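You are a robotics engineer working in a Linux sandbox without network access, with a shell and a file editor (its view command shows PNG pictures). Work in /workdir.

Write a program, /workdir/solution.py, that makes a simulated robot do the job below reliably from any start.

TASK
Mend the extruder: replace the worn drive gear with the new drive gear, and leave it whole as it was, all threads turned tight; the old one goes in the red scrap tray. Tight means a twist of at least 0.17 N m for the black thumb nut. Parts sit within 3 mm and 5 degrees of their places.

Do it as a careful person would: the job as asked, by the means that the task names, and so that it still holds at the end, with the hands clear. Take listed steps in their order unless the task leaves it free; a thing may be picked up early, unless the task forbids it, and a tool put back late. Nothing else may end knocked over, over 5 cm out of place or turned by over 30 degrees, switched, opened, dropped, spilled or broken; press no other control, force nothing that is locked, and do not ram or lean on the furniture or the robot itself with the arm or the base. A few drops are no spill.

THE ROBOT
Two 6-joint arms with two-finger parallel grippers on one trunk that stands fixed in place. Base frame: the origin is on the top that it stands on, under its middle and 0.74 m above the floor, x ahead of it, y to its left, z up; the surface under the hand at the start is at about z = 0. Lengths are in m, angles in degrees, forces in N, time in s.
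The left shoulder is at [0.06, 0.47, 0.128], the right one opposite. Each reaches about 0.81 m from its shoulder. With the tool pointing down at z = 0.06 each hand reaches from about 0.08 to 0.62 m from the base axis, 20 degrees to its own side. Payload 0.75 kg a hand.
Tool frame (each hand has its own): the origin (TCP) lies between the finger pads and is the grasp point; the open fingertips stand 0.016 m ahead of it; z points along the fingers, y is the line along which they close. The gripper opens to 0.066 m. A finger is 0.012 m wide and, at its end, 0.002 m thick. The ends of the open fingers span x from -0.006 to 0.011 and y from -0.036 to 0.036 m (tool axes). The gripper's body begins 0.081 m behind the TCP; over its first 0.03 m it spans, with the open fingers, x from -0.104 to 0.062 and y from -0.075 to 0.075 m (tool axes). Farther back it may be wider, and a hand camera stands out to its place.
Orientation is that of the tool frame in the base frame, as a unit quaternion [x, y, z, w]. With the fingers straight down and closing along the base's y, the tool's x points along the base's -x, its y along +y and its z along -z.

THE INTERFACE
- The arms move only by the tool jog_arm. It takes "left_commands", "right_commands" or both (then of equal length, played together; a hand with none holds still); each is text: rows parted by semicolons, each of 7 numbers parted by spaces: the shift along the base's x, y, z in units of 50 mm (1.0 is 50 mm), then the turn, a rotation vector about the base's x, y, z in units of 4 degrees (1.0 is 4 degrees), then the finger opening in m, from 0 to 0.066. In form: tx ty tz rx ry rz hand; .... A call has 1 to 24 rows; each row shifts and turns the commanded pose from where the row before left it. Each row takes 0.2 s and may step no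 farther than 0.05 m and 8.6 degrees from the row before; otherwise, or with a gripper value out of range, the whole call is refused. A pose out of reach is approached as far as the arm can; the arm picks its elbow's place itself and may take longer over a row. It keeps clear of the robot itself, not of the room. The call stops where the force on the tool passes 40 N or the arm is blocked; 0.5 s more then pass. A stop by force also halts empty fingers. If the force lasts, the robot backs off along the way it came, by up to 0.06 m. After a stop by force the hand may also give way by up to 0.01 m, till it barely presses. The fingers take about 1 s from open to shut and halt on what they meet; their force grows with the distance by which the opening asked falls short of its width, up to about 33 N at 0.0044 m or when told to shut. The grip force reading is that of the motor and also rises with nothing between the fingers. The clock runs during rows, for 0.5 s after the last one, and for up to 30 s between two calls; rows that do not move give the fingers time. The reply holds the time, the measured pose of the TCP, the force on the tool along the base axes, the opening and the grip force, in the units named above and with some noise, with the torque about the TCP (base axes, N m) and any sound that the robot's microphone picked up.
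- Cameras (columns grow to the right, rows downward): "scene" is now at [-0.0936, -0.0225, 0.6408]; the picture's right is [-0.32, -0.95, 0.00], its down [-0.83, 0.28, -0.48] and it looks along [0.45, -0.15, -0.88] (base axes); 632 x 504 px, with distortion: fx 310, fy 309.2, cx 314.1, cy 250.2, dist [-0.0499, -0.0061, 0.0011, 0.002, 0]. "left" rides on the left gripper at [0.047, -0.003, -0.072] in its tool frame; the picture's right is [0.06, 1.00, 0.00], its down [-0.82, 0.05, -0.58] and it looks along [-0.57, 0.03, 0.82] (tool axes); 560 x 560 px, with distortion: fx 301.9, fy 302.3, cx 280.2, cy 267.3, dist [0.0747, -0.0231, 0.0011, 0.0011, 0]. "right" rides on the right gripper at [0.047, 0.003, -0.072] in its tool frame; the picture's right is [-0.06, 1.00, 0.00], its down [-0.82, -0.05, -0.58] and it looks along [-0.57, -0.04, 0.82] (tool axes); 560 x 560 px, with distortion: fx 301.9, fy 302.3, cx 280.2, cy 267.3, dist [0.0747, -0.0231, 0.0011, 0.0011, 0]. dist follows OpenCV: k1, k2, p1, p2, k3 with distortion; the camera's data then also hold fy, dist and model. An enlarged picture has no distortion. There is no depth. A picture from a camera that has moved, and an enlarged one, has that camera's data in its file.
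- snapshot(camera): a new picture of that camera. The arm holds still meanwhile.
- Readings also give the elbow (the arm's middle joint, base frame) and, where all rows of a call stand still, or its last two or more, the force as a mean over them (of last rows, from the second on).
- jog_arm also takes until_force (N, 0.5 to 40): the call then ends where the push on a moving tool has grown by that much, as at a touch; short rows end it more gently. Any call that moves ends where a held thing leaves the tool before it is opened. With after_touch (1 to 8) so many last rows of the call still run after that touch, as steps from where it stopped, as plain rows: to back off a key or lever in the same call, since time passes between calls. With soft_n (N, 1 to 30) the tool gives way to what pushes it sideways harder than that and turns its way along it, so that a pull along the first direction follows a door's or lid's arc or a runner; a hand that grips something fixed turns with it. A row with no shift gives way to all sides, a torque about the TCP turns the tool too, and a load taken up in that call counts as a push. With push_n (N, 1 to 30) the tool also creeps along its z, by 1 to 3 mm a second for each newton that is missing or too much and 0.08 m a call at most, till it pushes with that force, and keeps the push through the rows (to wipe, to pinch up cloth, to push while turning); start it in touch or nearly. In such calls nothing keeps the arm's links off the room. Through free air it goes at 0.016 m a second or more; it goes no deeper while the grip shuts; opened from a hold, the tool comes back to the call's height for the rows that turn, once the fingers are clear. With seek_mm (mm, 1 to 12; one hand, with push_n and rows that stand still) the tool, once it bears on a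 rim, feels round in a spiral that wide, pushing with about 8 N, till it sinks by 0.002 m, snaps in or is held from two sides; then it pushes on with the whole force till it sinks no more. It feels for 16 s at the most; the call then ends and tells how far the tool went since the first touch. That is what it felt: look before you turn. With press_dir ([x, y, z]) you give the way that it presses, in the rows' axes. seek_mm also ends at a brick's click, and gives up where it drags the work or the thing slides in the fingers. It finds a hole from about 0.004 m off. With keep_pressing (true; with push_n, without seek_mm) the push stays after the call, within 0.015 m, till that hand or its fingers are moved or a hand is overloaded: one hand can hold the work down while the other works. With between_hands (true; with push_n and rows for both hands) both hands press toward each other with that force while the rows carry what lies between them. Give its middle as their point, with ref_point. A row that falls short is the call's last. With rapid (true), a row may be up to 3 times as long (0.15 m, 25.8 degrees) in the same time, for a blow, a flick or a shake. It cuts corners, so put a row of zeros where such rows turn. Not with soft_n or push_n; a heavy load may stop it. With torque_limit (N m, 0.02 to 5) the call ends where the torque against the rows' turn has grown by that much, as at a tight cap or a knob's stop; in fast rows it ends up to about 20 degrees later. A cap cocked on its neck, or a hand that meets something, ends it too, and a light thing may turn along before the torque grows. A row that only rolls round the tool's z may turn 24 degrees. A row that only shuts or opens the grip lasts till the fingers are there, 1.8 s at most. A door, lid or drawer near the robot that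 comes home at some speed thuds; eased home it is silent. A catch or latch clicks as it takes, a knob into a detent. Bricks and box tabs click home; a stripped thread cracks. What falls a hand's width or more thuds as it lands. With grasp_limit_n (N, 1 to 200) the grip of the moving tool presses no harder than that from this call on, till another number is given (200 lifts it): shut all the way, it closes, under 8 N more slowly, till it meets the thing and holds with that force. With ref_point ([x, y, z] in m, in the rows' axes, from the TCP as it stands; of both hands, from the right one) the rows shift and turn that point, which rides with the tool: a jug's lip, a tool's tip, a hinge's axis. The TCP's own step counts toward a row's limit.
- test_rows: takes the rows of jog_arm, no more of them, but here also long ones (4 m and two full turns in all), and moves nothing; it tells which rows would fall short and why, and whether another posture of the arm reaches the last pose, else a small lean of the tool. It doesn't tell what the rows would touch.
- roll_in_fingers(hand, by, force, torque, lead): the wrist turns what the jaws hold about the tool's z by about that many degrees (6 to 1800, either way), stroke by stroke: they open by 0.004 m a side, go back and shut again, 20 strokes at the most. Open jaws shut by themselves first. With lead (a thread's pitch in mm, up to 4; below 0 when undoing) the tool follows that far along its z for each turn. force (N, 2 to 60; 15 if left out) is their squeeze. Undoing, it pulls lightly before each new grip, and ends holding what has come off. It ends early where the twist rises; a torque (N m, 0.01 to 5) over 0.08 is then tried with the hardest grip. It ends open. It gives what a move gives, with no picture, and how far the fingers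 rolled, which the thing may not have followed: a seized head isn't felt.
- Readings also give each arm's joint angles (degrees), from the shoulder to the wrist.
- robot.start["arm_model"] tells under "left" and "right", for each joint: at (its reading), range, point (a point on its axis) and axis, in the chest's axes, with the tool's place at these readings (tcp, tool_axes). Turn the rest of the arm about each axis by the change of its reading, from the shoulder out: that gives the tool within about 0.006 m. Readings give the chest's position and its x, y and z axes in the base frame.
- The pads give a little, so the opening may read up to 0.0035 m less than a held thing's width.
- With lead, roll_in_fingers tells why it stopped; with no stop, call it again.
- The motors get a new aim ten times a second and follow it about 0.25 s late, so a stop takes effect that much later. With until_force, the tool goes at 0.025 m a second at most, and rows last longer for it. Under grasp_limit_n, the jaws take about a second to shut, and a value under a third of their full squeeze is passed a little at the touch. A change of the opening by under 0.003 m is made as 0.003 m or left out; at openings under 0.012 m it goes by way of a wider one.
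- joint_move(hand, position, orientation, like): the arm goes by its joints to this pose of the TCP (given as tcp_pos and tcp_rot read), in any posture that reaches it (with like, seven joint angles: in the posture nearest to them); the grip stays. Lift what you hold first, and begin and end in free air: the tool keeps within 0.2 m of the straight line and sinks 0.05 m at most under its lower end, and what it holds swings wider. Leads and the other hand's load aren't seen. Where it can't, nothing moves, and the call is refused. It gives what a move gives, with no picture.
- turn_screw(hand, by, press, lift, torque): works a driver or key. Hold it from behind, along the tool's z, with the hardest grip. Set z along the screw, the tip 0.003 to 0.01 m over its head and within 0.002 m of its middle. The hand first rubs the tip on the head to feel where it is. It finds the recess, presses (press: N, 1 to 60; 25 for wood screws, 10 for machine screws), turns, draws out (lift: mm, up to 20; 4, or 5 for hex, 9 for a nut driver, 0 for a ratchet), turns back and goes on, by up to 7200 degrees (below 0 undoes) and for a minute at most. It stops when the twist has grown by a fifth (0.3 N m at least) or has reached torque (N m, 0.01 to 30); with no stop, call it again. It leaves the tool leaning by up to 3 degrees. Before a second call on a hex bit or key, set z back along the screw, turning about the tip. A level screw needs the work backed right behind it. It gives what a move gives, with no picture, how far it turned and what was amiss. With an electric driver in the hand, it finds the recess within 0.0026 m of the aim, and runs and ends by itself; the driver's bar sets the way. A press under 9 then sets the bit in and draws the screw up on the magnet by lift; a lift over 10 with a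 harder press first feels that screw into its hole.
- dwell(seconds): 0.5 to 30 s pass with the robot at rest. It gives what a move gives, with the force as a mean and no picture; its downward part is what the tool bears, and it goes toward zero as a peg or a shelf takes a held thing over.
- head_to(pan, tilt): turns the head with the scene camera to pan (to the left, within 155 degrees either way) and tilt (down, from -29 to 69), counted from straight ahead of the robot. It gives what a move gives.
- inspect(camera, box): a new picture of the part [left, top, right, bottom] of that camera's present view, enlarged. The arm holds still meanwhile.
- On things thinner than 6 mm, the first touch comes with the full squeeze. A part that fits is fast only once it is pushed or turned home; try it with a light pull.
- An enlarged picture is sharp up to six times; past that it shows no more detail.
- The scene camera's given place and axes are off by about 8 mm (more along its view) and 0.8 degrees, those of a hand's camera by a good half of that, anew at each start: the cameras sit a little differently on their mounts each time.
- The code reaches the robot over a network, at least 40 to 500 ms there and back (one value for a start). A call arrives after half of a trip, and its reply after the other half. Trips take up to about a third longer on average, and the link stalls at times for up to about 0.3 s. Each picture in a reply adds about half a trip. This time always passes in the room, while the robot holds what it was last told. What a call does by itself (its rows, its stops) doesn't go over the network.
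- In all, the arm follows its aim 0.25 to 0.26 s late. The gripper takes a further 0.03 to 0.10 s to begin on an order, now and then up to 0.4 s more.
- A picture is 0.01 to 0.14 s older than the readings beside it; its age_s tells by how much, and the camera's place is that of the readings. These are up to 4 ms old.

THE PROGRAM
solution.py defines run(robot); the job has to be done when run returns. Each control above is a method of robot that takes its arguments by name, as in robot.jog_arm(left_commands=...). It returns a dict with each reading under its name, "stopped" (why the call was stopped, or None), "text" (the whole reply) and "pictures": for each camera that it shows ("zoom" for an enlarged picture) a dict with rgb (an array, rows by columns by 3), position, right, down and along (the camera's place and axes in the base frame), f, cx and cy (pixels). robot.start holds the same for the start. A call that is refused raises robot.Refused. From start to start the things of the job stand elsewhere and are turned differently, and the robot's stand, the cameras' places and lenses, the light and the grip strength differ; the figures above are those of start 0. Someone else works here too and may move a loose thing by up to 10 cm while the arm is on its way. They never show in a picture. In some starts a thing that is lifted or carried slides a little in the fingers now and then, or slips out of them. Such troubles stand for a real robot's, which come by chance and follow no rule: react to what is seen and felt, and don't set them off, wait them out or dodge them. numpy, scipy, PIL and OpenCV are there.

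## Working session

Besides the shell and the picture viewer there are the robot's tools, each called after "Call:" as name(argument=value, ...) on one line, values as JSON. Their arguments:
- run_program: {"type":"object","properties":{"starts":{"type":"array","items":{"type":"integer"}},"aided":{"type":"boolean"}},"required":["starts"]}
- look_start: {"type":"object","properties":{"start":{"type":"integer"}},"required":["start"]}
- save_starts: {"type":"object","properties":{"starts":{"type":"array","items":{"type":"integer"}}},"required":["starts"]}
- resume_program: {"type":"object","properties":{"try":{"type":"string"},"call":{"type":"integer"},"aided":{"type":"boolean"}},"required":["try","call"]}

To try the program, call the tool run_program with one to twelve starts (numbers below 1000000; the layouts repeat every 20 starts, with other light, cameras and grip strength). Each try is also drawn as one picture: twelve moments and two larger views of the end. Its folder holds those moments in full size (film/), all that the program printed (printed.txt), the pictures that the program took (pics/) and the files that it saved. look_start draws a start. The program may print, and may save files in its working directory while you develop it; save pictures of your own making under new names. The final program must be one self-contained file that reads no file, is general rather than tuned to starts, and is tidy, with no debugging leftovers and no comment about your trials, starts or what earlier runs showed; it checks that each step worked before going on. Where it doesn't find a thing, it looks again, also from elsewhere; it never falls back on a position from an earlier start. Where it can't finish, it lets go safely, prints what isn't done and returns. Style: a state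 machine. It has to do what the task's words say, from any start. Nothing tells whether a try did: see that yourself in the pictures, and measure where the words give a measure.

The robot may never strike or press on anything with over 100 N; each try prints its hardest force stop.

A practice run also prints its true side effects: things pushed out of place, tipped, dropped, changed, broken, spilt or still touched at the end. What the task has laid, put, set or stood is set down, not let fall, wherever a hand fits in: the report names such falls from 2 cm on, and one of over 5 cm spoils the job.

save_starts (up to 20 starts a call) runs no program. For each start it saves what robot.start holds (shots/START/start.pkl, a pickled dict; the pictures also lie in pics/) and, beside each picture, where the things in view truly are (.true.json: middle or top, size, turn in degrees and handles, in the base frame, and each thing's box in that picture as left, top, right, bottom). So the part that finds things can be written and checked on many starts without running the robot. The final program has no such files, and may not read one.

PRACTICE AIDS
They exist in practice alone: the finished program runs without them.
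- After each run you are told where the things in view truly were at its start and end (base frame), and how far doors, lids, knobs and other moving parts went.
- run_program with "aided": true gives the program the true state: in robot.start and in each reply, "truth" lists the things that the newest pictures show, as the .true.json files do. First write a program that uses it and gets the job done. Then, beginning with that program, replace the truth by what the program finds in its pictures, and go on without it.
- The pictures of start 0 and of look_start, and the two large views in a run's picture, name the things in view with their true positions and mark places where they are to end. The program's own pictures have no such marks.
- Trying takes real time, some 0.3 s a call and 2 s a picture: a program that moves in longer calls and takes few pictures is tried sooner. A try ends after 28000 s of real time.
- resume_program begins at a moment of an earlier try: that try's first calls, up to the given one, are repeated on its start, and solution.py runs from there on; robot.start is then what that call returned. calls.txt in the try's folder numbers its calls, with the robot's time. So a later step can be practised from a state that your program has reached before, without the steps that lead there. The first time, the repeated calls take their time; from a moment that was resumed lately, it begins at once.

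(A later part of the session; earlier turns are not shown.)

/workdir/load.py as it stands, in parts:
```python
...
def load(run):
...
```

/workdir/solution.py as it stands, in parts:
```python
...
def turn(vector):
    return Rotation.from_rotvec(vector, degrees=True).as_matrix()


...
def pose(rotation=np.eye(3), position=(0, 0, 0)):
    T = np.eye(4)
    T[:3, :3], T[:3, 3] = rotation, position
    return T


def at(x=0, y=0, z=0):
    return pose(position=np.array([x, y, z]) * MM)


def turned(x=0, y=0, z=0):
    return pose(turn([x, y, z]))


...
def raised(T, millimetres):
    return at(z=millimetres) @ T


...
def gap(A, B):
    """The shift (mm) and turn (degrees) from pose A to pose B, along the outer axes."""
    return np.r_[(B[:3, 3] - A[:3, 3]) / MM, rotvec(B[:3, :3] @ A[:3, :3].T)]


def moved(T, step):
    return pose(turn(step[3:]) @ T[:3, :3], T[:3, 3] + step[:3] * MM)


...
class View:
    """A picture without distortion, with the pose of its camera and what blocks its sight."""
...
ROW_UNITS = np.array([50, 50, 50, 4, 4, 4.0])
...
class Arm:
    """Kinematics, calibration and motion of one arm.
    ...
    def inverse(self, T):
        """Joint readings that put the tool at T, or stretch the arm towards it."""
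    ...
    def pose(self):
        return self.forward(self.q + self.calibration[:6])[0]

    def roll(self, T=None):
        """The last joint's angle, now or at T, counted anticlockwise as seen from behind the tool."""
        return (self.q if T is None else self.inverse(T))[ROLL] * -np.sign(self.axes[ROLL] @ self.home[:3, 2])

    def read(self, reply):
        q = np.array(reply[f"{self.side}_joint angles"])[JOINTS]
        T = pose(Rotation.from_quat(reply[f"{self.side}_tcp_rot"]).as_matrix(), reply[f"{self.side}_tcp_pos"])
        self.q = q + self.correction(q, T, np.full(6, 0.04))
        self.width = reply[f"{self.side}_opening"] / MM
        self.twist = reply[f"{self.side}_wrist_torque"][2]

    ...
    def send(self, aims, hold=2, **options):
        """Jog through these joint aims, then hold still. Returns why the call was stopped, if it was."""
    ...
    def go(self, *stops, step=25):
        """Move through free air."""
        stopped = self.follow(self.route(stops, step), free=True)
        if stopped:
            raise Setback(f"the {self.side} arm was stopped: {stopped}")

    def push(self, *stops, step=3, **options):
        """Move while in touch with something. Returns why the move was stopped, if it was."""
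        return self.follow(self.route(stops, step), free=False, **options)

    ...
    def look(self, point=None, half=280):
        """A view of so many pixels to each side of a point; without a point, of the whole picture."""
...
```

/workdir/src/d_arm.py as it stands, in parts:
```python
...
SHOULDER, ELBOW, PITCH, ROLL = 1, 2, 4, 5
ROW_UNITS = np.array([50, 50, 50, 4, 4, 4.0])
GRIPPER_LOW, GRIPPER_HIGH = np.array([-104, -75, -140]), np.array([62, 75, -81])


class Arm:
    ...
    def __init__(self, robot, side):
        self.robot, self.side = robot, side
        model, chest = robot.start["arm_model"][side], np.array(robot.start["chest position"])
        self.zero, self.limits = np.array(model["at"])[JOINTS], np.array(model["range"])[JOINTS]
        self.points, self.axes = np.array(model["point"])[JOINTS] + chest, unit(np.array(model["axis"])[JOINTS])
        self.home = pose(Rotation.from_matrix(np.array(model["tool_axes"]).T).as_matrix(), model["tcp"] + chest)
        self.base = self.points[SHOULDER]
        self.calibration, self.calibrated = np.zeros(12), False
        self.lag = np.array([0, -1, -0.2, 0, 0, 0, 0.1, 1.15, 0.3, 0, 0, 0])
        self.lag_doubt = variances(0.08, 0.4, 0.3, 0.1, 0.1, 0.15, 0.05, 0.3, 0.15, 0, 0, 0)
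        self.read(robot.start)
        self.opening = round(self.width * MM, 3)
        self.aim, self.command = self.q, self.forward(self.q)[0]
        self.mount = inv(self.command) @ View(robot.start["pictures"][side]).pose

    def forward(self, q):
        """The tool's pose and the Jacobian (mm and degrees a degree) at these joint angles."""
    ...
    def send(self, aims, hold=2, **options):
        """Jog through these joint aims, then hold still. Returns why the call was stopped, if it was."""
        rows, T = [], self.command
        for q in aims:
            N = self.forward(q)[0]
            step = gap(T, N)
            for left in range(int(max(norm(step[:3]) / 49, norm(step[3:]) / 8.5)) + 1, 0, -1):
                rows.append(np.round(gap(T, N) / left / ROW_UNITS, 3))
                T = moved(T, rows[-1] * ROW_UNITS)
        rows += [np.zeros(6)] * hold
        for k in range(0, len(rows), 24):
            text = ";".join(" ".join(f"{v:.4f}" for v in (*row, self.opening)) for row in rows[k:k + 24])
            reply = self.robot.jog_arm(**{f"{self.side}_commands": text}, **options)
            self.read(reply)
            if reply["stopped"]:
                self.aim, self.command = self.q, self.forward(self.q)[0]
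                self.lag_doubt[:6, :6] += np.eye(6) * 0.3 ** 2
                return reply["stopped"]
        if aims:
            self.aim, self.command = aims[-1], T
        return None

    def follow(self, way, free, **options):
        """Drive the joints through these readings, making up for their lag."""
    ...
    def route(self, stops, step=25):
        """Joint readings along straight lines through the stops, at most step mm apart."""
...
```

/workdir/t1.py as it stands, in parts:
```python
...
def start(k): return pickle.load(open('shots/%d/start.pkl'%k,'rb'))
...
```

```bash
cd /workdir; cat runs/031_start1/printed.txt | cut -c1-150
```

```text
start miss [ 0.    0.    0.   -0.41  0.54  0.06] lead [ 0.08 -0.46  0.6  -0.15 -0.8   0.13] roll 50 
centre miss [-0.84  0.28  0.16 -0.3   0.92  0.01] lead [ 0.13 -0.51  0.7  -0.52 -1.01  0.12] roll 0 
A miss [-1.01 -0.79  1.17 -0.59  0.95  0.02] lead [ 0.13 -0.5   0.87 -0.35 -1.44  0.13] roll -40 
A miss [-0.85 -0.91  2.07 -0.75  0.81 -0.31] lead [ 0.05 -0.53  1.08 -0.15 -1.65 -0.27] roll -80 
A miss [-0.44 -1.24  1.98 -0.89  0.71 -0.12] lead [ 0.04 -0.55  1.09  0.02 -1.68 -0.08] roll -120 
A miss [-0.24 -1.29  2.06 -0.68  1.03  0.2 ] lead [ 0.26 -0.61  1.18 -0.35 -1.76  0.44] roll -80 
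A miss [ 0.27 -0.15  1.78 -0.45  0.84  0.23] lead [ 0.21 -0.64  1.18 -0.36 -1.42  0.42] roll -40 
A miss [ 0.91  0.06  0.96 -0.34  0.7   0.4 ] lead [ 0.25 -0.63  1.01 -0.31 -1.09  0.63] roll -1 
A miss [ 0.91  0.24  0.6  -0.38  0.65  0.43] lead [ 0.21 -0.65  0.97 -0.26 -1.03  0.63] roll 39 
A miss [ 1.09  0.15  0.35 -0.58  0.32  0.08] lead [ 0.05 -0.61  0.87  0.13 -0.91  0.13] roll 80 
A miss [ 0.3   0.16  0.05 -0.87  0.29  0.07] lead [-0.15 -0.65  0.85  0.33 -1.06 -0.06] roll 120 
A miss [ 0.32  0.24  0.05 -0.85  0.26 -0.16] lead [-0.15 -0.64  0.85  0.34 -1.03 -0.29] roll 80 
A miss [ 0.38  0.66 -0.13 -0.44  0.6   0.07] lead [ 0.07 -0.65  0.83 -0.18 -0.89  0.13] roll 40 
A miss [ 0.31  0.59 -0.22 -0.44  0.62 -0.13] lead [ 0.07 -0.64  0.8  -0.19 -0.89 -0.07] roll 0 
B miss [-0.88 -0.48 -0.04 -0.68  0.98  0.04] lead [ 0.1  -0.61  0.78 -0.32 -1.32  0.12] roll -40 
B miss [-0.78 -1.02  1.06 -0.86  0.93 -0.35] lead [ 0.08 -0.62  1.   -0.17 -1.64 -0.28] roll -80 
B miss [-0.27 -1.2   1.7  -1.08  0.66 -0.35] lead [-0.02 -0.65  1.17  0.18 -1.78 -0.36] roll -120 
B miss [-0.74 -0.29  2.04 -0.86  0.81  0.26] lead [-0.03 -0.69  1.29 -0.07 -1.77  0.23] roll -80 
B miss [ 0.58  0.41  1.77 -0.45  0.7   0.2 ] lead [ 0.14 -0.71  1.26 -0.24 -1.35  0.32] roll -40 
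B miss [ 0.3   0.64  1.13 -0.35  0.72  0.41] lead [ 0.13 -0.66  1.08 -0.32 -1.15  0.52] roll -0 
B miss [ 0.2   0.43 -0.05 -0.46  0.78  0.7 ] lead [ 0.13 -0.69  0.89 -0.29 -1.05  0.82] roll 39 
B miss [ 0.27  0.05 -1.04 -0.82  0.51  0.36] lead [-0.04 -0.69  0.7   0.14 -0.97  0.32] roll 80 
B miss [ 0.05  0.26 -0.77 -0.96  0.33  0.21] lead [-0.2  -0.68  0.75  0.36 -1.01  0.03] roll 120 
B miss [ 0.05  0.28 -0.77 -0.94  0.3  -0.18] lead [-0.2  -0.68  0.73  0.37 -0.98 -0.37] roll 80 
B miss [-0.1   0.72 -1.29 -0.56  0.68 -0.08] lead [ 0.   -0.69  0.65 -0.17 -0.83 -0.08] roll 40 
B miss [-0.29  0.17 -1.1  -0.63  0.8  -0.11] lead [ 0.05 -0.68  0.67 -0.21 -1.   -0.07] roll 0 
move miss [-0.94 -0.09  3.53 -0.68  1.05  0.04] lead [ 0.04 -0.59  1.12 -0.22 -1.76  0.11] roll -7 
down miss [-0.68 -0.66  4.64 -0.37  0.82  0.01] lead [ 0.25 -0.22  1.06 -0.29 -1.7   0.31] roll -7 
C miss [-0.16 -1.09  3.89 -0.31  0.82 -0.3 ] lead [ 0.46 -0.24  0.93 -0.33 -1.51  0.22] roll -47 
C miss [-0.9  -1.16  3.83 -0.51  0.81 -0.2 ] lead [ 0.21 -0.2   0.89 -0.19 -1.63  0.04] roll -87 
C miss [-0.91 -1.33  3.73 -0.71  0.7  -0.09] lead [ 0.04 -0.21  0.88  0.04 -1.67 -0.06] roll -127 
C miss [-0.7  -1.86  4.02 -0.54  0.96  0.15] lead [ 0.44 -0.22  0.94 -0.26 -1.8   0.64] roll -88 
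C miss [-0.36 -1.78  4.07 -0.42  0.94  0.42] lead [ 0.55 -0.22  0.95 -0.33 -1.71  1.03] roll -48 
C miss [-0.36 -1.32  3.88 -0.21  0.83  0.16] lead [ 0.55 -0.14  0.86 -0.42 -1.47  0.79] roll -8 
C miss [ 0.17 -1.02  3.46 -0.22  0.54  0.16] lead [ 0.41 -0.13  0.77 -0.21 -1.19  0.6 ] roll 32 
C miss [-0.09 -0.61  3.34 -0.36  0.38 -0.01] lead [ 0.1  -0.13  0.75  0.   -1.14  0.09] roll 73 
C miss [-0.59 -0.42  3.46 -0.64  0.23 -0.05] lead [-0.29 -0.13  0.77  0.31 -1.25 -0.4 ] roll 114 
C miss [-0.12 -1.15  3.29 -0.42  0.44  0.2 ] lead [ 0.2  -0.11  0.72  0.01 -1.22  0.39] roll 73 
C miss [-0.28 -1.47  3.02 -0.22  0.62 -0.12] lead [ 0.46 -0.06  0.63 -0.26 -1.18  0.39] roll 33 
C miss [-0.44 -1.29  3.19 -0.16  0.63 -0.29] lead [ 0.44 -0.03  0.64 -0.31 -1.19  0.2 ] roll -7 
lean miss [-0.13 -1.01  3.85 -0.2   1.18  0.42] lead [ 0.6  -0.64  1.18 -0.12 -2.    0.26] roll -35 
out miss [-2.88 -0.61  2.38 -0.    0.78  0.15] lead [ 0.11  0.15  0.34 -0.1  -1.25 -0.26] roll -39 
unlean miss [-1.65 -1.51  3.02  0.44  0.66  0.18] lead [ 0.6   0.29  0.31 -0.73 -0.91  0.87] roll -17 
back miss [ 0.4  -1.82  3.56 -0.28  1.19  0.15] lead [ 0.94 -0.42  1.   -0.6  -1.66  1.21] roll -8 
lean miss [-0.44 -1.23  4.01 -0.23  1.07  0.22] lead [ 0.53 -0.42  1.1  -0.02 -1.91 -0.03] roll -35 
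out miss [-1.81 -2.05  3.21  0.05  0.62 -0.04] lead [ 0.51  0.22  0.44 -0.12 -1.33 -0.07] roll -39 
unlean miss [-1.3  -2.37  3.77  0.08  0.58  0.08] lead [ 0.55  0.26  0.49 -0.4  -1.19  0.67] roll -16 
back miss [ 0.22 -1.74  2.89 -0.61  1.12  0.1 ] lead [ 0.64 -0.55  0.97 -0.31 -1.66  0.8 ] roll -8 
lean miss [-0.14 -1.15  3.57 -0.39  0.93  0.2 ] lead [ 0.33 -0.44  1.07  0.2  -1.7  -0.23] roll -35 
out miss [-0.57 -1.59  1.67  0.08  0.66  0.08] lead [ 0.53 -0.15  0.42 -0.21 -1.07  0.22] roll -39 
unlean miss [-0.48 -2.81  3.18  0.17  0.68 -0.1 ] lead [ 0.82  0.14  0.48 -0.52 -1.09  0.78] roll -17 
back miss [ 0.88 -0.93  2.49 -0.47  1.18  0.17] lead [ 0.73 -0.74  1.04 -0.45 -1.49  0.99] roll -8 
lean miss [-0.02 -0.07  4.07 -0.16  0.99  0.28] lead [ 0.27 -0.55  1.17 -0.05 -1.7  -0.14] roll -35 
out miss [-3.44 -2.12  2.74  0.08  0.49 -0.01] lead [ 0.41  0.59  0.05 -0.12 -1.17 -0.08] roll -39 
unlean miss [-1.51 -2.84  3.47  0.12  0.35  0.2 ] lead [ 0.54  0.48  0.24 -0.3  -0.94  0.77] roll -16 
back miss [ 1.02 -1.64  2.8  -0.34  1.12  0.17] lead [ 0.94 -0.56  0.96 -0.51 -1.46  1.2 ] roll -8 
D miss [ 0.08 -0.51  3.06 -0.39  1.03 -0.33] lead [ 0.47 -0.53  0.99 -0.42 -1.48  0.22] roll -47 
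D miss [-0.26 -1.09  2.88 -0.71  0.98 -0.17] lead [ 0.27 -0.53  0.95 -0.15 -1.63  0.13] roll -87 
D miss [-0.69 -1.66  2.96 -1.03  0.9  -0.09] lead [ 0.05 -0.49  0.94  0.14 -1.81 -0.06] roll -127 
D miss [-0.46 -1.68  3.22 -0.8   1.02  0.3 ] lead [ 0.31 -0.46  0.97 -0.11 -1.79  0.64] roll -88 
D miss [ 0.1  -1.5   3.1  -0.43  1.11  0.15] lead [ 0.68 -0.46  0.94 -0.44 -1.59  0.91] roll -48 
D miss [-0.06 -1.35  3.03 -0.33  1.06  0.45] lead [ 0.66 -0.39  0.88 -0.48 -1.49  1.21] roll -8 
D miss [-0.44 -0.38  3.13 -0.25  0.66  0.1 ] lead [ 0.24 -0.22  0.77 -0.27 -1.21  0.39] roll 33 
D miss [-0.36 -0.87  2.97 -0.45  0.47  0.09] lead [ 0.1  -0.16  0.7   0.01 -1.19  0.19] roll 73 
D miss [-0.44 -1.01  3.05 -0.77  0.21  0.02] lead [-0.25 -0.13  0.69  0.42 -1.24 -0.31] roll 113 
D miss [-0.65 -0.9   2.87 -0.5   0.48 -0.14] lead [ 0.03 -0.14  0.67  0.03 -1.21 -0.11] roll 73 
D miss [-0.75 -1.1   2.73 -0.25  0.69  0.  ] lead [ 0.33 -0.1   0.61 -0.29 -1.18  0.39] roll 33 
D miss [-1.21 -0.8   2.79 -0.16  0.72 -0.44] lead [ 0.27 -0.04  0.57 -0.38 -1.16 -0.1 ] roll -7 
up miss [-1.55 -1.46 -0.13 -0.53  1.15  0.  ] lead [ 0.35 -0.42  0.28 -0.4  -1.06  0.41] roll -7 
dn miss [-0.8  -0.92  5.19 -0.22  0.73  0.  ] lead [ 0.32 -0.03  1.03 -0.34 -1.69  0.39] roll -7 
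up miss [-1.15 -2.58 -0.31 -0.5   1.16 -0.03] lead [ 0.66 -0.33  0.18 -0.42 -1.05  0.69] roll -8 
dn miss [ 0.07 -1.38  5.2  -0.04  0.67 -0.03] lead [ 0.64  0.03  0.99 -0.42 -1.54  0.69] roll -8 
up miss [-1.8  -2.4   0.35 -0.56  1.24 -0.19] lead [ 0.52 -0.3   0.28 -0.43 -1.27  0.4 ] roll -7 
dn miss [-0.36 -1.06  6.39 -0.01  0.63 -0.19] lead [ 0.51  0.13  1.15 -0.43 -1.74  0.4 ] roll -7 
up miss [-1.28 -1.69  0.69 -0.36  0.98  0.  ] lead [ 0.45 -0.23  0.3  -0.4  -1.03  0.51] roll -7 
dn miss [-0.96 -0.89  5.65 -0.01  0.6   0.08] lead [ 0.35  0.18  0.97 -0.41 -1.59  0.5 ] roll -7 
up miss [-2.   -2.13  0.42 -0.5   1.09 -0.02] lead [ 0.37 -0.2   0.22 -0.37 -1.16  0.42] roll -7 
dn miss [-0.64 -0.73  5.49 -0.01  0.5   0.03] lead [ 0.31  0.16  0.95 -0.34 -1.48  0.41] roll -7 
up miss [-1.97 -2.04 -0.75 -0.37  1.1  -0.02] lead [ 0.46 -0.2  -0.   -0.48 -0.86  0.52] roll -7 
dn miss [-0.19 -0.46  6.18  0.19  0.48 -0.03] lead [ 0.46  0.18  1.06 -0.47 -1.47  0.52] roll -7 
big miss [-1.39 -1.28  4.68 -0.79  0.47  0.02] lead [-0.24 -0.03  0.93  0.25 -1.79 -0.27] roll -147 
big miss [-0.57 -1.59  4.61 -0.18  0.78  0.48] lead [ 0.55 -0.    0.9  -0.4  -1.59  1.1 ] roll -8 
big miss [-0.57 -1.06  3.59 -0.51  0.25  0.11] lead [-0.07  0.02  0.68  0.2  -1.23  0.  ] roll 133 
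big miss [-0.72 -0.88  3.52 -0.12  0.52 -0.32] lead [ 0.27  0.05  0.65 -0.28 -1.16  0.01] roll -7 
big miss [-2.08 -1.61  4.4  -0.89  0.55 -0.09] lead [-0.32  0.02  0.84  0.28 -1.87 -0.47] roll -146 
big miss [-0.03 -1.4   4.35 -0.07  0.7   0.59] lead [ 0.63 -0.02  0.86 -0.43 -1.4   1.3 ] roll -8 
big miss [-0.65 -1.13  3.83 -0.63  0.22  0.14] lead [-0.17  0.01  0.74  0.31 -1.34 -0.09] roll 133 
big miss [-0.51 -1.09  3.52 -0.11  0.53 -0.5 ] lead [ 0.36  0.05  0.65 -0.28 -1.16 -0.09] roll -7 
big miss [-1.34 -1.75  3.77 -0.76  0.59  0.02] lead [-0.06 -0.06  0.77  0.15 -1.67 -0.07] roll -147 
big miss [-0.63 -1.47  3.93 -0.21  0.68  0.31] lead [ 0.44  0.    0.76 -0.31 -1.41  0.81] roll -8 
big miss [-0.81 -0.79  3.68 -0.53  0.27  0.13] lead [-0.17  0.    0.72  0.21 -1.28 -0.09] roll 133 
big miss [-1.4  -1.26  3.18 -0.28  0.8  -0.06] lead [ 0.29 -0.04  0.64 -0.35 -1.39  0.3 ] roll -7 
big miss [-1.91 -1.64  3.73 -0.75  0.6  -0.19] lead [-0.16  0.02  0.71  0.13 -1.67 -0.37] roll -146 
big miss [-0.69 -1.52  3.88 -0.33  0.67  0.32] lead [ 0.34 -0.03  0.78 -0.21 -1.46  0.7 ] roll -8 
big miss [-0.86 -1.    3.83 -0.57  0.29  0.4 ] lead [-0.15  0.02  0.73  0.22 -1.35  0.21] roll 133 
big miss [-0.58 -1.01  3.67 -0.01  0.6  -0.11] lead [ 0.44  0.06  0.67 -0.41 -1.18  0.41] roll -7 
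```

```bash
cd /workdir; python3 - <<'E'
import pickle,numpy as np
from scipy.spatial.transform import Rotation as R
for i in range(20):
    s=pickle.load(open(f'shots/{i}/start.pkl','rb'))
    print(i,[ (np.round((R.from_quat(s[f'{k}_tcp_rot'])*R.from_quat([0,1,0,0]).inv()).as_rotvec(degrees=True),2).tolist(), s[f'{k}_tcp_pos']) for k in('left','right')])
E
cat > tmp/exp_roll.py <<'E'

import pickle
np.set_printoptions(precision=2, suppress=True, linewidth=170)
def run(robot):
    a=Arm(robot,'right')
    a.command=pose(turn([0,180,0]),a.command[:3,3]);a.aim=a.inverse(a.command)
    def nut(yaw,z=0,off=2.5): return at(236,-24,140+z)@turned(z=yaw)@turned(y=180)@at(-off)
    def show(tag): print(tag,'lead',a.aim-a.q,'cmd-pose',gap(a.pose,a.command),'roll %.0f'%a.q[5])
    a.go(nut(0,30),nut(0));show('in')
    yaws=np.arange(-150,151,7.5)-a.roll(nut(0))
    a.go(*[nut(y) for y in yaws[20::-1]],step=8);show('first')
    for k in range(5):
        a.push(*[nut(y,i/48) for i,y in enumerate(yaws)][1:],step=8);show('fwd ')
        a.go(*[nut(y,6) for y in yaws[::-1]][1:],step=8);show('back')
        a.go(nut(yaws[0]),step=8);show('down')
    for k in range(4):
        a.push(*[nut(y,i/48) for i,y in enumerate(yaws)][1:],step=8);show('fwd ')
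        a.opening=0.036;a.send([],hold=3);a.opening=0;a.send([],hold=1)
        a.go(*[nut(y,6) for y in yaws[::-1]][1:],step=8);show('back')
        a.look()
        a.go(nut(yaws[0]),step=8);show('down')
E
cat src/[a-d]_*.py tmp/exp_roll.py > solution.py; python3 -c "import solution"
```

```text
0 [([0.46, 0.34, -0.11], [0.3101, 0.1716, 0.2725]), ([-0.46, 0.46, 0.11], [0.3279, -0.1347, 0.2619])]
1 [([0.46, 0.46, 0.0], [0.3366, 0.1104, 0.2689]), ([-0.34, 0.46, 0.11], [0.3109, -0.1692, 0.2333])]
2 [([0.46, 0.46, 0.0], [0.3212, 0.1497, 0.2331]), ([-0.46, 0.46, 0.23], [0.269, -0.1094, 0.2837])]
3 [([0.57, 0.46, 0.0], [0.3239, 0.1438, 0.2645]), ([-0.46, 0.46, 0.0], [0.3326, -0.1213, 0.2723])]
4 [([0.46, 0.46, 0.0], [0.3197, 0.1533, 0.2335]), ([-0.69, 0.46, 0.0], [0.3351, -0.1144, 0.232])]
5 [([0.57, 0.34, -0.11], [0.276, 0.0908, 0.2815]), ([-0.34, 0.34, 0.23], [0.3142, -0.1644, 0.2756])]
6 [([0.46, 0.69, 0.11], [0.3624, 0.2089, 0.2328]), ([-0.69, 0.23, 0.11], [0.2826, -0.0672, 0.2837])]
7 [([0.46, 0.23, 0.11], [0.3309, 0.1282, 0.2335]), ([-0.23, 0.34, 0.11], [0.2853, -0.2096, 0.2971])]
8 [([0.69, 0.34, 0.0], [0.3505, 0.0523, 0.2317]), ([-0.46, 0.34, 0.11], [0.348, -0.233, 0.2337])]
9 [([0.57, 0.46, 0.0], [0.3275, 0.1357, 0.2328]), ([-0.57, 0.46, 0.11], [0.34, -0.0986, 0.2321])]
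10 [([0.57, 0.34, 0.0], [0.3307, 0.1278, 0.2331]), ([-0.46, 0.34, 0.0], [0.362, -0.2104, 0.234])]
11 [([0.23, 0.34, -0.11], [0.3542, 0.324, 0.2982]), ([-0.69, 0.46, 0.11], [0.3484, -0.0658, 0.2317])]
12 [([0.34, 0.46, -0.11], [0.3429, 0.2399, 0.2345]), ([-0.69, 0.46, 0.0], [0.3457, -0.0796, 0.2318])]
13 [([0.57, 0.34, 0.0], [0.334, 0.1185, 0.2327]), ([-0.46, 0.34, 0.11], [0.3289, -0.1312, 0.233])]
14 [([0.46, 0.34, 0.0], [0.3086, 0.174, 0.2335]), ([-0.57, 0.46, 0.0], [0.3374, -0.1087, 0.2326])]
15 [([0.46, 0.46, -0.11], [0.2775, 0.0859, 0.2753]), ([-0.34, 0.34, 0.0], [0.3006, -0.1875, 0.2755])]
16 [([0.69, 0.46, 0.0], [0.3496, 0.0594, 0.2313]), ([-0.46, 0.34, 0.11], [0.3143, -0.1637, 0.2335])]
17 [([0.57, 0.46, 0.0], [0.3247, 0.1419, 0.2325]), ([-0.69, 0.46, 0.11], [0.3418, -0.0928, 0.2322])]
18 [([0.57, 0.34, 0.0], [0.3174, 0.1579, 0.233]), ([-0.57, 0.46, 0.11], [0.3128, -0.1666, 0.2329])]
19 [([0.34, 0.46, -0.11], [0.3576, 0.2172, 0.2337]), ([-0.46, 0.46, 0.11], [0.3283, -0.1328, 0.2333])]
```

Call:
run_program(starts=[1], aided=true)

```text
start 1: the program ran to its end; ended at 229 s after 60 calls; force stops 0; side effects: none; picture: runs/032_start1/film.png
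truly, at the start (base frame, m): extruder middle [0.238, 0.0, 0.051], turned -96.0 degrees; new drive gear middle [0.234, 0.17, 0.016], turned -86.0 degrees; extruder cover middle [0.238, 0.0, 0.084], turned -96.0 degrees; black thumb nut middle [0.236, -0.024, 0.096], turned -96.0 degrees; scrap top [0.24, -0.185, 0.004], turned -105.0 degrees; extruder leaflet middle [0.476, -0.073, 0.133], turned -90.0 degrees; red scrap tray middle [0.24, -0.185, 0.013], turned -105.0 degrees; blue parts tray middle [0.234, 0.17, 0.006], turned -86.0 degrees; teal refill coil middle [0.45, 0.42, 0.018], turned -172.0 degrees
truly, at the end (base frame, m): extruder middle [0.238, 0.0, 0.051], turned -96.0 degrees; new drive gear middle [0.234, 0.17, 0.016], turned -86.0 degrees; extruder cover middle [0.238, 0.0, 0.084], turned -96.0 degrees; black thumb nut middle [0.236, -0.024, 0.096], turned -96.0 degrees; scrap top [0.24, -0.185, 0.004], turned -105.0 degrees; red scrap tray middle [0.24, -0.185, 0.013], turned -105.0 degrees; blue parts tray middle [0.234, 0.17, 0.006], turned -86.0 degrees; extruder leaflet middle [0.476, -0.073, 0.133], turned -90.0 degrees; teal refill coil middle [0.45, 0.42, 0.018], turned -172.0 degrees
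 lead [-0.06 -2.44  1.73  0.26 -2.2  -0.01] cmd-pose [-0.39 -0.   11.31  2.79 -0.82 -0.09] roll -150
back lead [-0.14 -2.02  0.94  0.47 -1.36 -0.13] cmd-pose [-0.38  0.3  11.92  2.44 -0.46 -0.05] roll 150
down lead [-0.21 -0.72  1.3   0.33 -1.55 -0.15] cmd-pose [ 0.51 -0.3  -0.76  1.02 -0.05 -0.1 ] roll 150
fwd  lead [-0.19 -2.44  1.76  0.31 -2.26 -0.35] cmd-pose [ 0.46 -0.24 11.16  2.84 -0.79  0.13] roll -149
back lead [-0.02 -1.99  0.91  0.14 -1.32  0.23] cmd-pose [-0.27  0.25 11.82  2.28 -0.75 -0.26] roll 150
down lead [-0.08 -0.77  1.15  0.23 -1.51 -0.15] cmd-pose [ 0.01  0.37  0.42  1.13 -0.21  0.04] roll 150
fwd  lead [-0.09 -2.51  1.79  0.4  -2.43 -0.14] cmd-pose [-0.45  0.67 11.64  3.08 -0.79  0.02] roll -149
back lead [-0.18 -2.15  1.3   0.57 -1.66 -0.34] cmd-pose [-0.5  -0.08 11.15  2.54 -0.4   0.12] roll 150
down lead [-0.23 -0.79  1.32  0.46 -1.57 -0.31] cmd-pose [ 0.22 -0.23 -0.28  1.13  0.04  0.03] roll 150
fwd  lead [-0.09 -2.58  1.96  0.26 -2.41 -0.2 ] cmd-pose [-0.28 -0.26 11.37  2.92 -0.87  0.08] roll -149
back lead [ 0.08 -2.27  1.5   0.19 -1.79  0.28] cmd-pose [-1.44 -0.11 11.15  2.45 -0.78 -0.23] roll 150
down lead [ 0.   -0.8   1.08  0.19 -1.35  0.22] cmd-pose [-0.58  0.35  1.07  1.07 -0.22 -0.24] roll 150
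fwd  lead [-0.09 -2.65  2.26  0.34 -2.67 -0.33] cmd-pose [-0.63 -0.47 10.3   2.97 -0.81  0.2 ] roll -149
back lead [-0.1  -2.15  1.41  0.39 -1.74  0.03] cmd-pose [-0.63 -0.16 10.57  2.45 -0.56 -0.17] roll 150
down lead [-0.21 -0.8   1.17  0.4  -1.62  0.04] cmd-pose [ 0.56  0.43  0.57  1.3  -0.09 -0.3 ] roll 150
fwd  lead [-0.02 -2.59  2.26  0.15 -2.64 -0.34] cmd-pose [-0.64 -0.59  9.83  2.82 -0.95  0.3 ] roll -149
back lead [-0.09 -2.36  1.96  0.42 -2.04 -0.35] cmd-pose [-1.21 -1.29  9.46  2.42 -0.52  0.22] roll 151
down lead [-0.21 -0.82  1.91  0.33 -2.18 -0.38] cmd-pose [ 0.43 -0.56 -3.07  1.14 -0.1   0.13] roll 150
fwd  lead [-0.07 -2.5   2.31  0.14 -2.67 -0.01] cmd-pose [-0.18 -0.81  8.83  2.72 -0.92 -0.09] roll -150
back lead [ 0.03 -2.3   2.01  0.09 -2.19  0.09] cmd-pose [-1.04 -0.98  8.69  2.34 -0.83 -0.07] roll 150
down lead [-0.11 -0.78  2.04  0.29 -2.43 -0.11] cmd-pose [-0.14  0.01 -4.08  1.2  -0.16 -0.03] roll 150
fwd  lead [-0.1  -2.4   2.03  0.36 -2.61 -0.59] cmd-pose [-0.28  0.25  9.42  2.9  -0.76  0.45] roll -149
back lead [ 0.05 -2.2   1.93  0.1  -2.24 -0.1 ] cmd-pose [-0.97 -0.43  8.3   2.37 -0.84  0.13] roll 150
down lead [-0.12 -0.76  2.17  0.29 -2.55 -0.31] cmd-pose [-0.05 -0.16 -4.93  1.16 -0.15  0.15] roll 150
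```

```bash
cd /workdir; cat > tmp/exp_roll.py <<'E'

import pickle
np.set_printoptions(precision=2, suppress=True, linewidth=170)
def run(robot):
    a=Arm(robot,'right')
    a.command=pose(turn([0,180,0]),a.command[:3,3]);a.aim=a.inverse(a.command)
    a.go(at(200,-124,160)@turned(y=180))
    def rows(row,n,tag,calls=1):
        P=a.pose
        for c in range(calls):
            r=robot.jog_arm(right_commands=';'.join([' '.join('%.4f'%v for v in (*row,.066))]*n+['0 0 0 0 0 0 0.066']*2));a.read(r)
        print(tag,'want',np.array(row)*ROW_UNITS*n*calls,'got',gap(P,a.pose),r['stopped'] or '')
    rows([.05,0,0,0,0,0],2,'pre')
    rows([.004,0,0,0,0,0],20,'x.004',2)
    rows([.001,0,0,0,0,0],20,'x.001',6)
    rows([.016,0,0,0,0,0],20,'x.016')
    rows([.004,0,0,0,0,1],20,'x.004 roll');rows([.004,0,0,0,0,-1],20,'x.004 roll')
    rows([.001,0,0,0,0,1],20,'x.001 roll');rows([.001,0,0,0,0,-1],20,'x.001 roll');rows([.001,0,0,0,0,1],20,'x.001 roll');rows([.001,0,0,0,0,-1],20,'x.001 roll')
    rows([0,0,-.1,0,0,0],4,'pre')
    rows([0,0,-.004,0,0,0],20,'z.004',2)
    rows([0,0,-.001,0,0,0],20,'z.001',6)
    for k in range(3): rows([0,0,-.001,0,0,1],20,'z.001 roll');rows([0,0,-.001,0,0,-1],20,'z.001 roll')
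    rows([0,0,0,0,.2,0],4,'pre')
    rows([0,0,0,0,.004,0],20,'ry.004',5)
    for k in range(3): rows([0,0,0,0,.004,1],20,'ry.004 roll');rows([0,0,0,0,.004,-1],20,'ry.004 roll')
E
cat src/[a-d]_*.py tmp/exp_roll.py > solution.py; python3 -c "import solution"
```

```text
(no output)
```

Call:
run_program(starts=[1], aided=true)

```text
start 1: the program ran to its end; ended at 211 s after 44 calls; force stops 0; side effects: none; picture: runs/033_start1/film.png
truly, at the start (base frame, m): extruder middle [0.238, 0.0, 0.051], turned -96.0 degrees; new drive gear middle [0.234, 0.17, 0.016], turned -86.0 degrees; extruder cover middle [0.238, 0.0, 0.084], turned -96.0 degrees; black thumb nut middle [0.236, -0.024, 0.096], turned -96.0 degrees; scrap top [0.24, -0.185, 0.004], turned -105.0 degrees; extruder leaflet middle [0.476, -0.073, 0.133], turned -90.0 degrees; red scrap tray middle [0.24, -0.185, 0.013], turned -105.0 degrees; blue parts tray middle [0.234, 0.17, 0.006], turned -86.0 degrees; teal refill coil middle [0.45, 0.42, 0.018], turned -172.0 degrees
truly, at the end (base frame, m): extruder middle [0.238, 0.0, 0.051], turned -96.0 degrees; new drive gear middle [0.234, 0.17, 0.016], turned -86.0 degrees; extruder cover middle [0.238, 0.0, 0.084], turned -96.0 degrees; black thumb nut middle [0.236, -0.024, 0.096], turned -96.0 degrees; scrap top [0.24, -0.185, 0.004], turned -105.0 degrees; red scrap tray middle [0.24, -0.185, 0.013], turned -105.0 degrees; extruder leaflet middle [0.476, -0.073, 0.133], turned -90.0 degrees; blue parts tray middle [0.234, 0.17, 0.006], turned -86.0 degrees; teal refill coil middle [0.45, 0.42, 0.018], turned -172.0 degrees
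pre want [5. 0. 0. 0. 0. 0.] got [ 2.71 -0.8  -2.29 -0.35  0.15 -0.05] 
x.004 want [8. 0. 0. 0. 0. 0.] got [ 7.29 -1.32 -0.49  0.01  0.01 -0.  ] 
x.001 want [6. 0. 0. 0. 0. 0.] got [12.38  0.26 -0.87 -0.04  0.05 -0.  ] 
x.016 want [16.  0.  0.  0.  0.  0.] got [15.52  0.27 -0.4   0.06  0.02  0.02] 
x.004 roll want [ 4.  0.  0.  0.  0. 80.] got [ 4.81 -1.31  0.68  0.72  1.19 79.95] 
x.004 roll want [  4.   0.   0.   0.   0. -80.] got [  2.3    0.56  -0.22  -0.71  -1.1  -79.38] 
x.001 roll want [ 1.  0.  0.  0.  0. 80.] got [ 4.22  0.11 -0.41  0.55  0.96 79.24] 
x.001 roll want [  1.   0.   0.   0.   0. -80.] got [  1.13   0.25   0.43  -0.53  -1.03 -79.45] 
x.001 roll want [ 1.  0.  0.  0.  0. 80.] got [ 2.25  0.52 -0.43  0.64  1.01 79.51] 
x.001 roll want [  1.   0.   0.   0.   0. -80.] got [  1.61  -0.08  -0.3   -0.66  -0.99 -79.48] 
pre want [  0.   0. -20.   0.   0.   0.] got [  0.94   0.79 -15.12   0.24  -0.04  -0.12] 
z.004 want [ 0.  0. -8.  0.  0.  0.] got [-0.15 -0.35 -9.48 -0.2   0.11 -0.09] 
z.001 want [ 0.  0. -6.  0.  0.  0.] got [  0.69   0.42 -11.28   0.13  -0.05  -0.08] 
z.001 roll want [ 0.  0. -1.  0.  0. 80.] got [-0.74 -0.58 -3.04  0.47  0.71 79.86] 
z.001 roll want [  0.   0.  -1.   0.   0. -80.] got [  1.16  -0.19  -2.9   -0.45  -0.94 -79.6 ] 
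z.001 roll want [ 0.  0. -1.  0.  0. 80.] got [-0.9   0.69 -1.16  0.58  0.98 79.59] 
z.001 roll want [  0.   0.  -1.   0.   0. -80.] got [  0.55  -0.57  -2.63  -0.58  -0.79 -79.76] 
z.001 roll want [ 0.  0. -1.  0.  0. 80.] got [-0.16  0.14 -1.7   0.62  0.67 79.99] 
z.001 roll want [  0.   0.  -1.   0.   0. -80.] got [  0.33   0.95  -1.16  -0.25  -0.7  -79.9 ] 
pre want [0.  0.  0.  0.  3.2 0. ] got [-1.87 -2.17 -2.59 -0.23  3.26 -0.17] 
ry.004 want [0.  0.  0.  0.  1.6 0. ] got [ 0.17  0.31 -0.16 -0.21  2.21 -0.07] 
ry.004 roll want [ 0.    0.    0.    0.    0.32 80.  ] got [ 1.44 -0.88 -0.67  0.66  1.64 79.5 ] 
ry.004 roll want [  0.     0.     0.     0.     0.32 -80.  ] got [ -1.37   1.76  -8.82  -2.21  -0.99 -79.27] 
ry.004 roll want [ 0.    0.    0.    0.    0.32 80.  ] got [ 0.31 -1.64  9.31  2.3   1.7  79.22] 
ry.004 roll want [  0.     0.     0.     0.     0.32 -80.  ] got [  0.03   1.43  -9.52  -1.95  -0.96 -79.16] 
ry.004 roll want [ 0.    0.    0.    0.    0.32 80.  ] got [-0.1  -1.33  8.96  1.88  1.69 79.32] 
ry.004 roll want [  0.     0.     0.     0.     0.32 -80.  ] got [  0.12   2.26  -9.03  -1.94  -0.65 -79.36]
```

```bash
cd /workdir; python3 - <<'E'
p='src/d_arm.py';s=open(p).read()
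s=s.replace("ROW_UNITS = np.array([50, 50, 50, 4, 4, 4.0])\n","ROW_UNITS = np.array([50, 50, 50, 4, 4, 4.0])\nROW_GRAIN = np.array([0.1, 0.1, 0.1, 0.04, 0.04, 0.04])    # the robot rounds finer steps\n")
s=s.replace("""                rows.append(np.round(gap(T, N) / left / ROW_UNITS, 3))
                T = moved(T, rows[-1] * ROW_UNITS)""","""                rows.append(np.round(gap(T, N) / left / ROW_GRAIN) * ROW_GRAIN)
                T = moved(T, rows[-1])""")
s=s.replace("for v in (*row, self.opening))","for v in (*row / ROW_UNITS, self.opening))")
s=s.replace("""        self.aim, self.command = self.q, self.forward(self.q)[0]
        self.mount = inv(self.command) @ View(robot.start["pictures"][side]).pose
""","""        self.mount = inv(self.pose) @ View(robot.start["pictures"][side]).pose
        self.command = self.pose
        lag = np.cross(self.command[:3, 2], [0, 0, -1])
        if norm(lag) < 0.03:                  # it has been told to point straight down
            self.command = moved(self.command, np.r_[0, 0, 0, np.degrees(lag)])
        self.aim = self.inverse(self.command)
""")
open(p,'w').write(s)
E
cat > tmp/exp_roll.py <<'E'

import pickle
np.set_printoptions(precision=2, suppress=True, linewidth=170)
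def run(robot):
    a=Arm(robot,'right');l=Arm(robot,'left');l.go(at(280,340,200)@turned(y=180));M=[];rng=np.random.default_rng(1)
    def go(T,tag):
        q0,aim0=a.q,a.aim;way=a.route([T],8);a.follow(way,True)
        M.append(dict(tag=tag,q0=q0,aim0=aim0,way=way,q=a.q,aim=a.aim,J=a.forward(a.q)[1],miss=gap(a.pose,T)))
    for tag,T in (('mid',at(236,-24,160)@turned(y=180)),('far',at(330,60,160)@turned(z=-40)@turned(y=180)),('near',at(150,-180,100)@turned(y=180)),('lean',at(236,-24,160)@turned(z=60)@turned(y=180+28))):
        a.go(raised(T,30));go(T,tag)
        for k in range(14):
            N=at(*(rng.normal(size=3)*[1.2,1.2,3]))@T
            for i in range(3): go(N,tag)
            print(tag,[np.round(m['miss'][:3],1).tolist() for m in M[-3:]])
    pickle.dump(M,open('moves.pkl','wb'))
E
cat src/[a-d]_*.py tmp/exp_roll.py > solution.py; python3 -c "import solution"
```

```text
(no output)
```

Call:
run_program(starts=[1], aided=true)

```text
start 1: the program crashed; ended at 267 s after 178 calls; force stops 2, the hardest at 40 N; side effects: none; picture: runs/034_start1/film.png
truly, at the start (base frame, m): extruder middle [0.238, 0.0, 0.051], turned -96.0 degrees; new drive gear middle [0.234, 0.17, 0.016], turned -86.0 degrees; extruder cover middle [0.238, 0.0, 0.084], turned -96.0 degrees; black thumb nut middle [0.236, -0.024, 0.096], turned -96.0 degrees; scrap top [0.24, -0.185, 0.004], turned -105.0 degrees; extruder leaflet middle [0.476, -0.073, 0.133], turned -90.0 degrees; red scrap tray middle [0.24, -0.185, 0.013], turned -105.0 degrees; blue parts tray middle [0.234, 0.17, 0.006], turned -86.0 degrees; teal refill coil middle [0.45, 0.42, 0.018], turned -172.0 degrees
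truly, at the end (base frame, m): extruder middle [0.228, -0.031, 0.051], turned -103.0 degrees; new drive gear middle [0.234, 0.17, 0.016], turned -86.0 degrees; extruder cover middle [0.228, -0.03, 0.084], turned -103.0 degrees; black thumb nut middle [0.223, -0.054, 0.096], turned -103.0 degrees; scrap top [0.24, -0.185, 0.004], turned -105.0 degrees; blue parts tray middle [0.234, 0.17, 0.006], turned -86.0 degrees; teal refill coil middle [0.45, 0.42, 0.018], turned -172.0 degrees; red scrap tray middle [0.24, -0.185, 0.013], turned -105.0 degrees; extruder leaflet middle [0.49, -0.07, 0.133], turned -93.0 degrees
mid [[-0.3, 0.8, -2.7], [-0.0, 0.6, -2.7], [-0.0, 0.7, -2.5]]
mid [[-1.3, 0.8, -1.5], [-0.9, 0.6, -1.5], [-0.6, 0.7, -1.3]]
mid [[0.5, 0.2, -1.5], [0.1, 0.0, -1.5], [0.1, 0.1, -1.4]]
mid [[1.1, -0.4, -0.7], [0.8, -0.4, -0.6], [0.6, -0.2, -0.5]]
mid [[0.6, -0.2, -0.1], [0.6, -0.1, -0.0], [0.3, 0.1, 0.1]]
mid [[0.9, 0.7, 0.4], [0.8, 0.5, 0.0], [0.5, 0.4, -0.3]]
mid [[0.1, -0.5, 0.3], [-0.2, -1.1, -0.4], [-0.1, -0.2, 1.0]]
mid [[-0.0, -0.6, 0.0], [-0.2, -0.6, -0.1], [-0.1, -0.1, -0.3]]
mid [[0.5, -0.1, 0.0], [0.1, -0.5, 0.4], [-0.4, -0.3, 0.3]]
mid [[-0.0, 0.6, -0.1], [-0.1, 0.6, -0.2], [1.4, 0.3, 0.2]]
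mid [[0.7, 0.6, 0.8], [0.7, 0.6, 0.6], [0.5, 0.5, -0.0]]
mid [[0.7, 0.0, 0.3], [0.4, -0.7, -0.2], [0.3, -0.0, 0.4]]
mid [[-0.4, -0.2, -0.1], [-0.3, 0.1, -0.4], [-0.3, 0.0, -0.6]]
mid [[0.0, -0.1, -2.1], [-0.1, -0.0, -1.9], [-0.1, 0.7, -1.2]]
far [[-26.8, -50.4, -163.5], [2.8, 9.3, -118.9], [-31.7, -61.4, -140.2]]
far [[-7.9, -10.4, -142.1], [-27.3, -48.5, -139.1], [-25.8, -44.5, -132.1]]
far [[-29.7, -52.3, -123.8], [-63.4, -118.2, -18.0], [-78.7, -155.7, 101.0]]
far [[-79.1, -159.7, 125.3], [-69.2, -129.0, 97.8], [-67.9, -107.6, 75.2]]
far [[-65.7, -91.2, 52.3], [-64.1, -74.4, 23.6], [-53.9, -28.2, 26.2]]
far [[-43.7, 0.9, 21.9], [-30.0, 30.9, -12.3], [-77.3, -66.3, -136.6]]
far [[-148.3, -50.1, -277.5], [65.1, 136.6, -362.6], [-49.1, 61.6, -239.9]]
far [[-159.6, -13.8, -215.2], [-80.7, 58.0, -159.2], [128.5, 511.5, -457.1]]
far [[6.6, 112.9, -270.9], [25.2, 158.8, -361.3], [-113.5, 119.4, -297.1]]
far [[129.4, 153.2, -143.3], [138.8, 144.4, -155.2], [62.6, 100.3, -118.8]]
far [[168.6, 331.4, -119.5], [197.7, 342.0, -137.9], [209.5, 338.4, -131.3]]
far [[216.2, 336.1, -138.2], [222.3, 332.5, -141.9], [225.8, 330.0, -142.1]]
far [[231.0, 326.9, -132.3], [232.3, 322.0, -120.9], [219.4, -100.7, -52.1]]
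far [[248.8, -50.9, -182.6], [121.8, -87.8, -48.2], [6.2, -51.3, -3.8]]
Traceback (most recent call last):
  File "solution.py", line 709, in run
    a.go(raised(T,30));go(T,tag)
    ~~~~^^^^^^^^^^^^^^
  File "solution.py", line 634, in go
    raise Setback(f"the {self.side} arm was stopped: {stopped}")
<run_path>.Setback: the right arm was stopped: stopped in row 4 (right hand): the arm was blocked; the commanded pose is now the measured one
```

```bash
cd /workdir; cat runs/034_start1/printed.txt | head -30; python3 - <<'E'
import pickle,numpy as np
np.set_printoptions(precision=2, suppress=True, linewidth=170)
M=pickle.load(open('runs/034_start1/moves.pkl','rb'))
for m in M[:43]+M[43:70]: print(m['tag'],'want',(m['way'][-1]-m['q0'])[:5],'daim',(m['aim']-m['aim0'])[:5],'got',(m['q']-m['q0'])[:5],'lead',(m['aim']-m['q'])[:5])
E
```

```text
mid [[-0.3, 0.8, -2.7], [-0.0, 0.6, -2.7], [-0.0, 0.7, -2.5]]
mid [[-1.3, 0.8, -1.5], [-0.9, 0.6, -1.5], [-0.6, 0.7, -1.3]]
mid [[0.5, 0.2, -1.5], [0.1, 0.0, -1.5], [0.1, 0.1, -1.4]]
mid [[1.1, -0.4, -0.7], [0.8, -0.4, -0.6], [0.6, -0.2, -0.5]]
mid [[0.6, -0.2, -0.1], [0.6, -0.1, -0.0], [0.3, 0.1, 0.1]]
mid [[0.9, 0.7, 0.4], [0.8, 0.5, 0.0], [0.5, 0.4, -0.3]]
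mid [[0.1, -0.5, 0.3], [-0.2, -1.1, -0.4], [-0.1, -0.2, 1.0]]
mid [[-0.0, -0.6, 0.0], [-0.2, -0.6, -0.1], [-0.1, -0.1, -0.3]]
mid [[0.5, -0.1, 0.0], [0.1, -0.5, 0.4], [-0.4, -0.3, 0.3]]
mid [[-0.0, 0.6, -0.1], [-0.1, 0.6, -0.2], [1.4, 0.3, 0.2]]
mid [[0.7, 0.6, 0.8], [0.7, 0.6, 0.6], [0.5, 0.5, -0.0]]
mid [[0.7, 0.0, 0.3], [0.4, -0.7, -0.2], [0.3, -0.0, 0.4]]
mid [[-0.4, -0.2, -0.1], [-0.3, 0.1, -0.4], [-0.3, 0.0, -0.6]]
mid [[0.0, -0.1, -2.1], [-0.1, -0.0, -1.9], [-0.1, 0.7, -1.2]]
far [[-26.8, -50.4, -163.5], [2.8, 9.3, -118.9], [-31.7, -61.4, -140.2]]
far [[-7.9, -10.4, -142.1], [-27.3, -48.5, -139.1], [-25.8, -44.5, -132.1]]
far [[-29.7, -52.3, -123.8], [-63.4, -118.2, -18.0], [-78.7, -155.7, 101.0]]
far [[-79.1, -159.7, 125.3], [-69.2, -129.0, 97.8], [-67.9, -107.6, 75.2]]
far [[-65.7, -91.2, 52.3], [-64.1, -74.4, 23.6], [-53.9, -28.2, 26.2]]
far [[-43.7, 0.9, 21.9], [-30.0, 30.9, -12.3], [-77.3, -66.3, -136.6]]
far [[-148.3, -50.1, -277.5], [65.1, 136.6, -362.6], [-49.1, 61.6, -239.9]]
far [[-159.6, -13.8, -215.2], [-80.7, 58.0, -159.2], [128.5, 511.5, -457.1]]
far [[6.6, 112.9, -270.9], [25.2, 158.8, -361.3], [-113.5, 119.4, -297.1]]
far [[129.4, 153.2, -143.3], [138.8, 144.4, -155.2], [62.6, 100.3, -118.8]]
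far [[168.6, 331.4, -119.5], [197.7, 342.0, -137.9], [209.5, 338.4, -131.3]]
far [[216.2, 336.1, -138.2], [222.3, 332.5, -141.9], [225.8, 330.0, -142.1]]
far [[231.0, 326.9, -132.3], [232.3, 322.0, -120.9], [219.4, -100.7, -52.1]]
far [[248.8, -50.9, -182.6], [121.8, -87.8, -48.2], [6.2, -51.3, -3.8]]
Traceback (most recent call last):
  File "<stdin>", line 3, in <module>
FileNotFoundError: [Errno 2] No such file or directory: 'runs/034_start1/moves.pkl'
```

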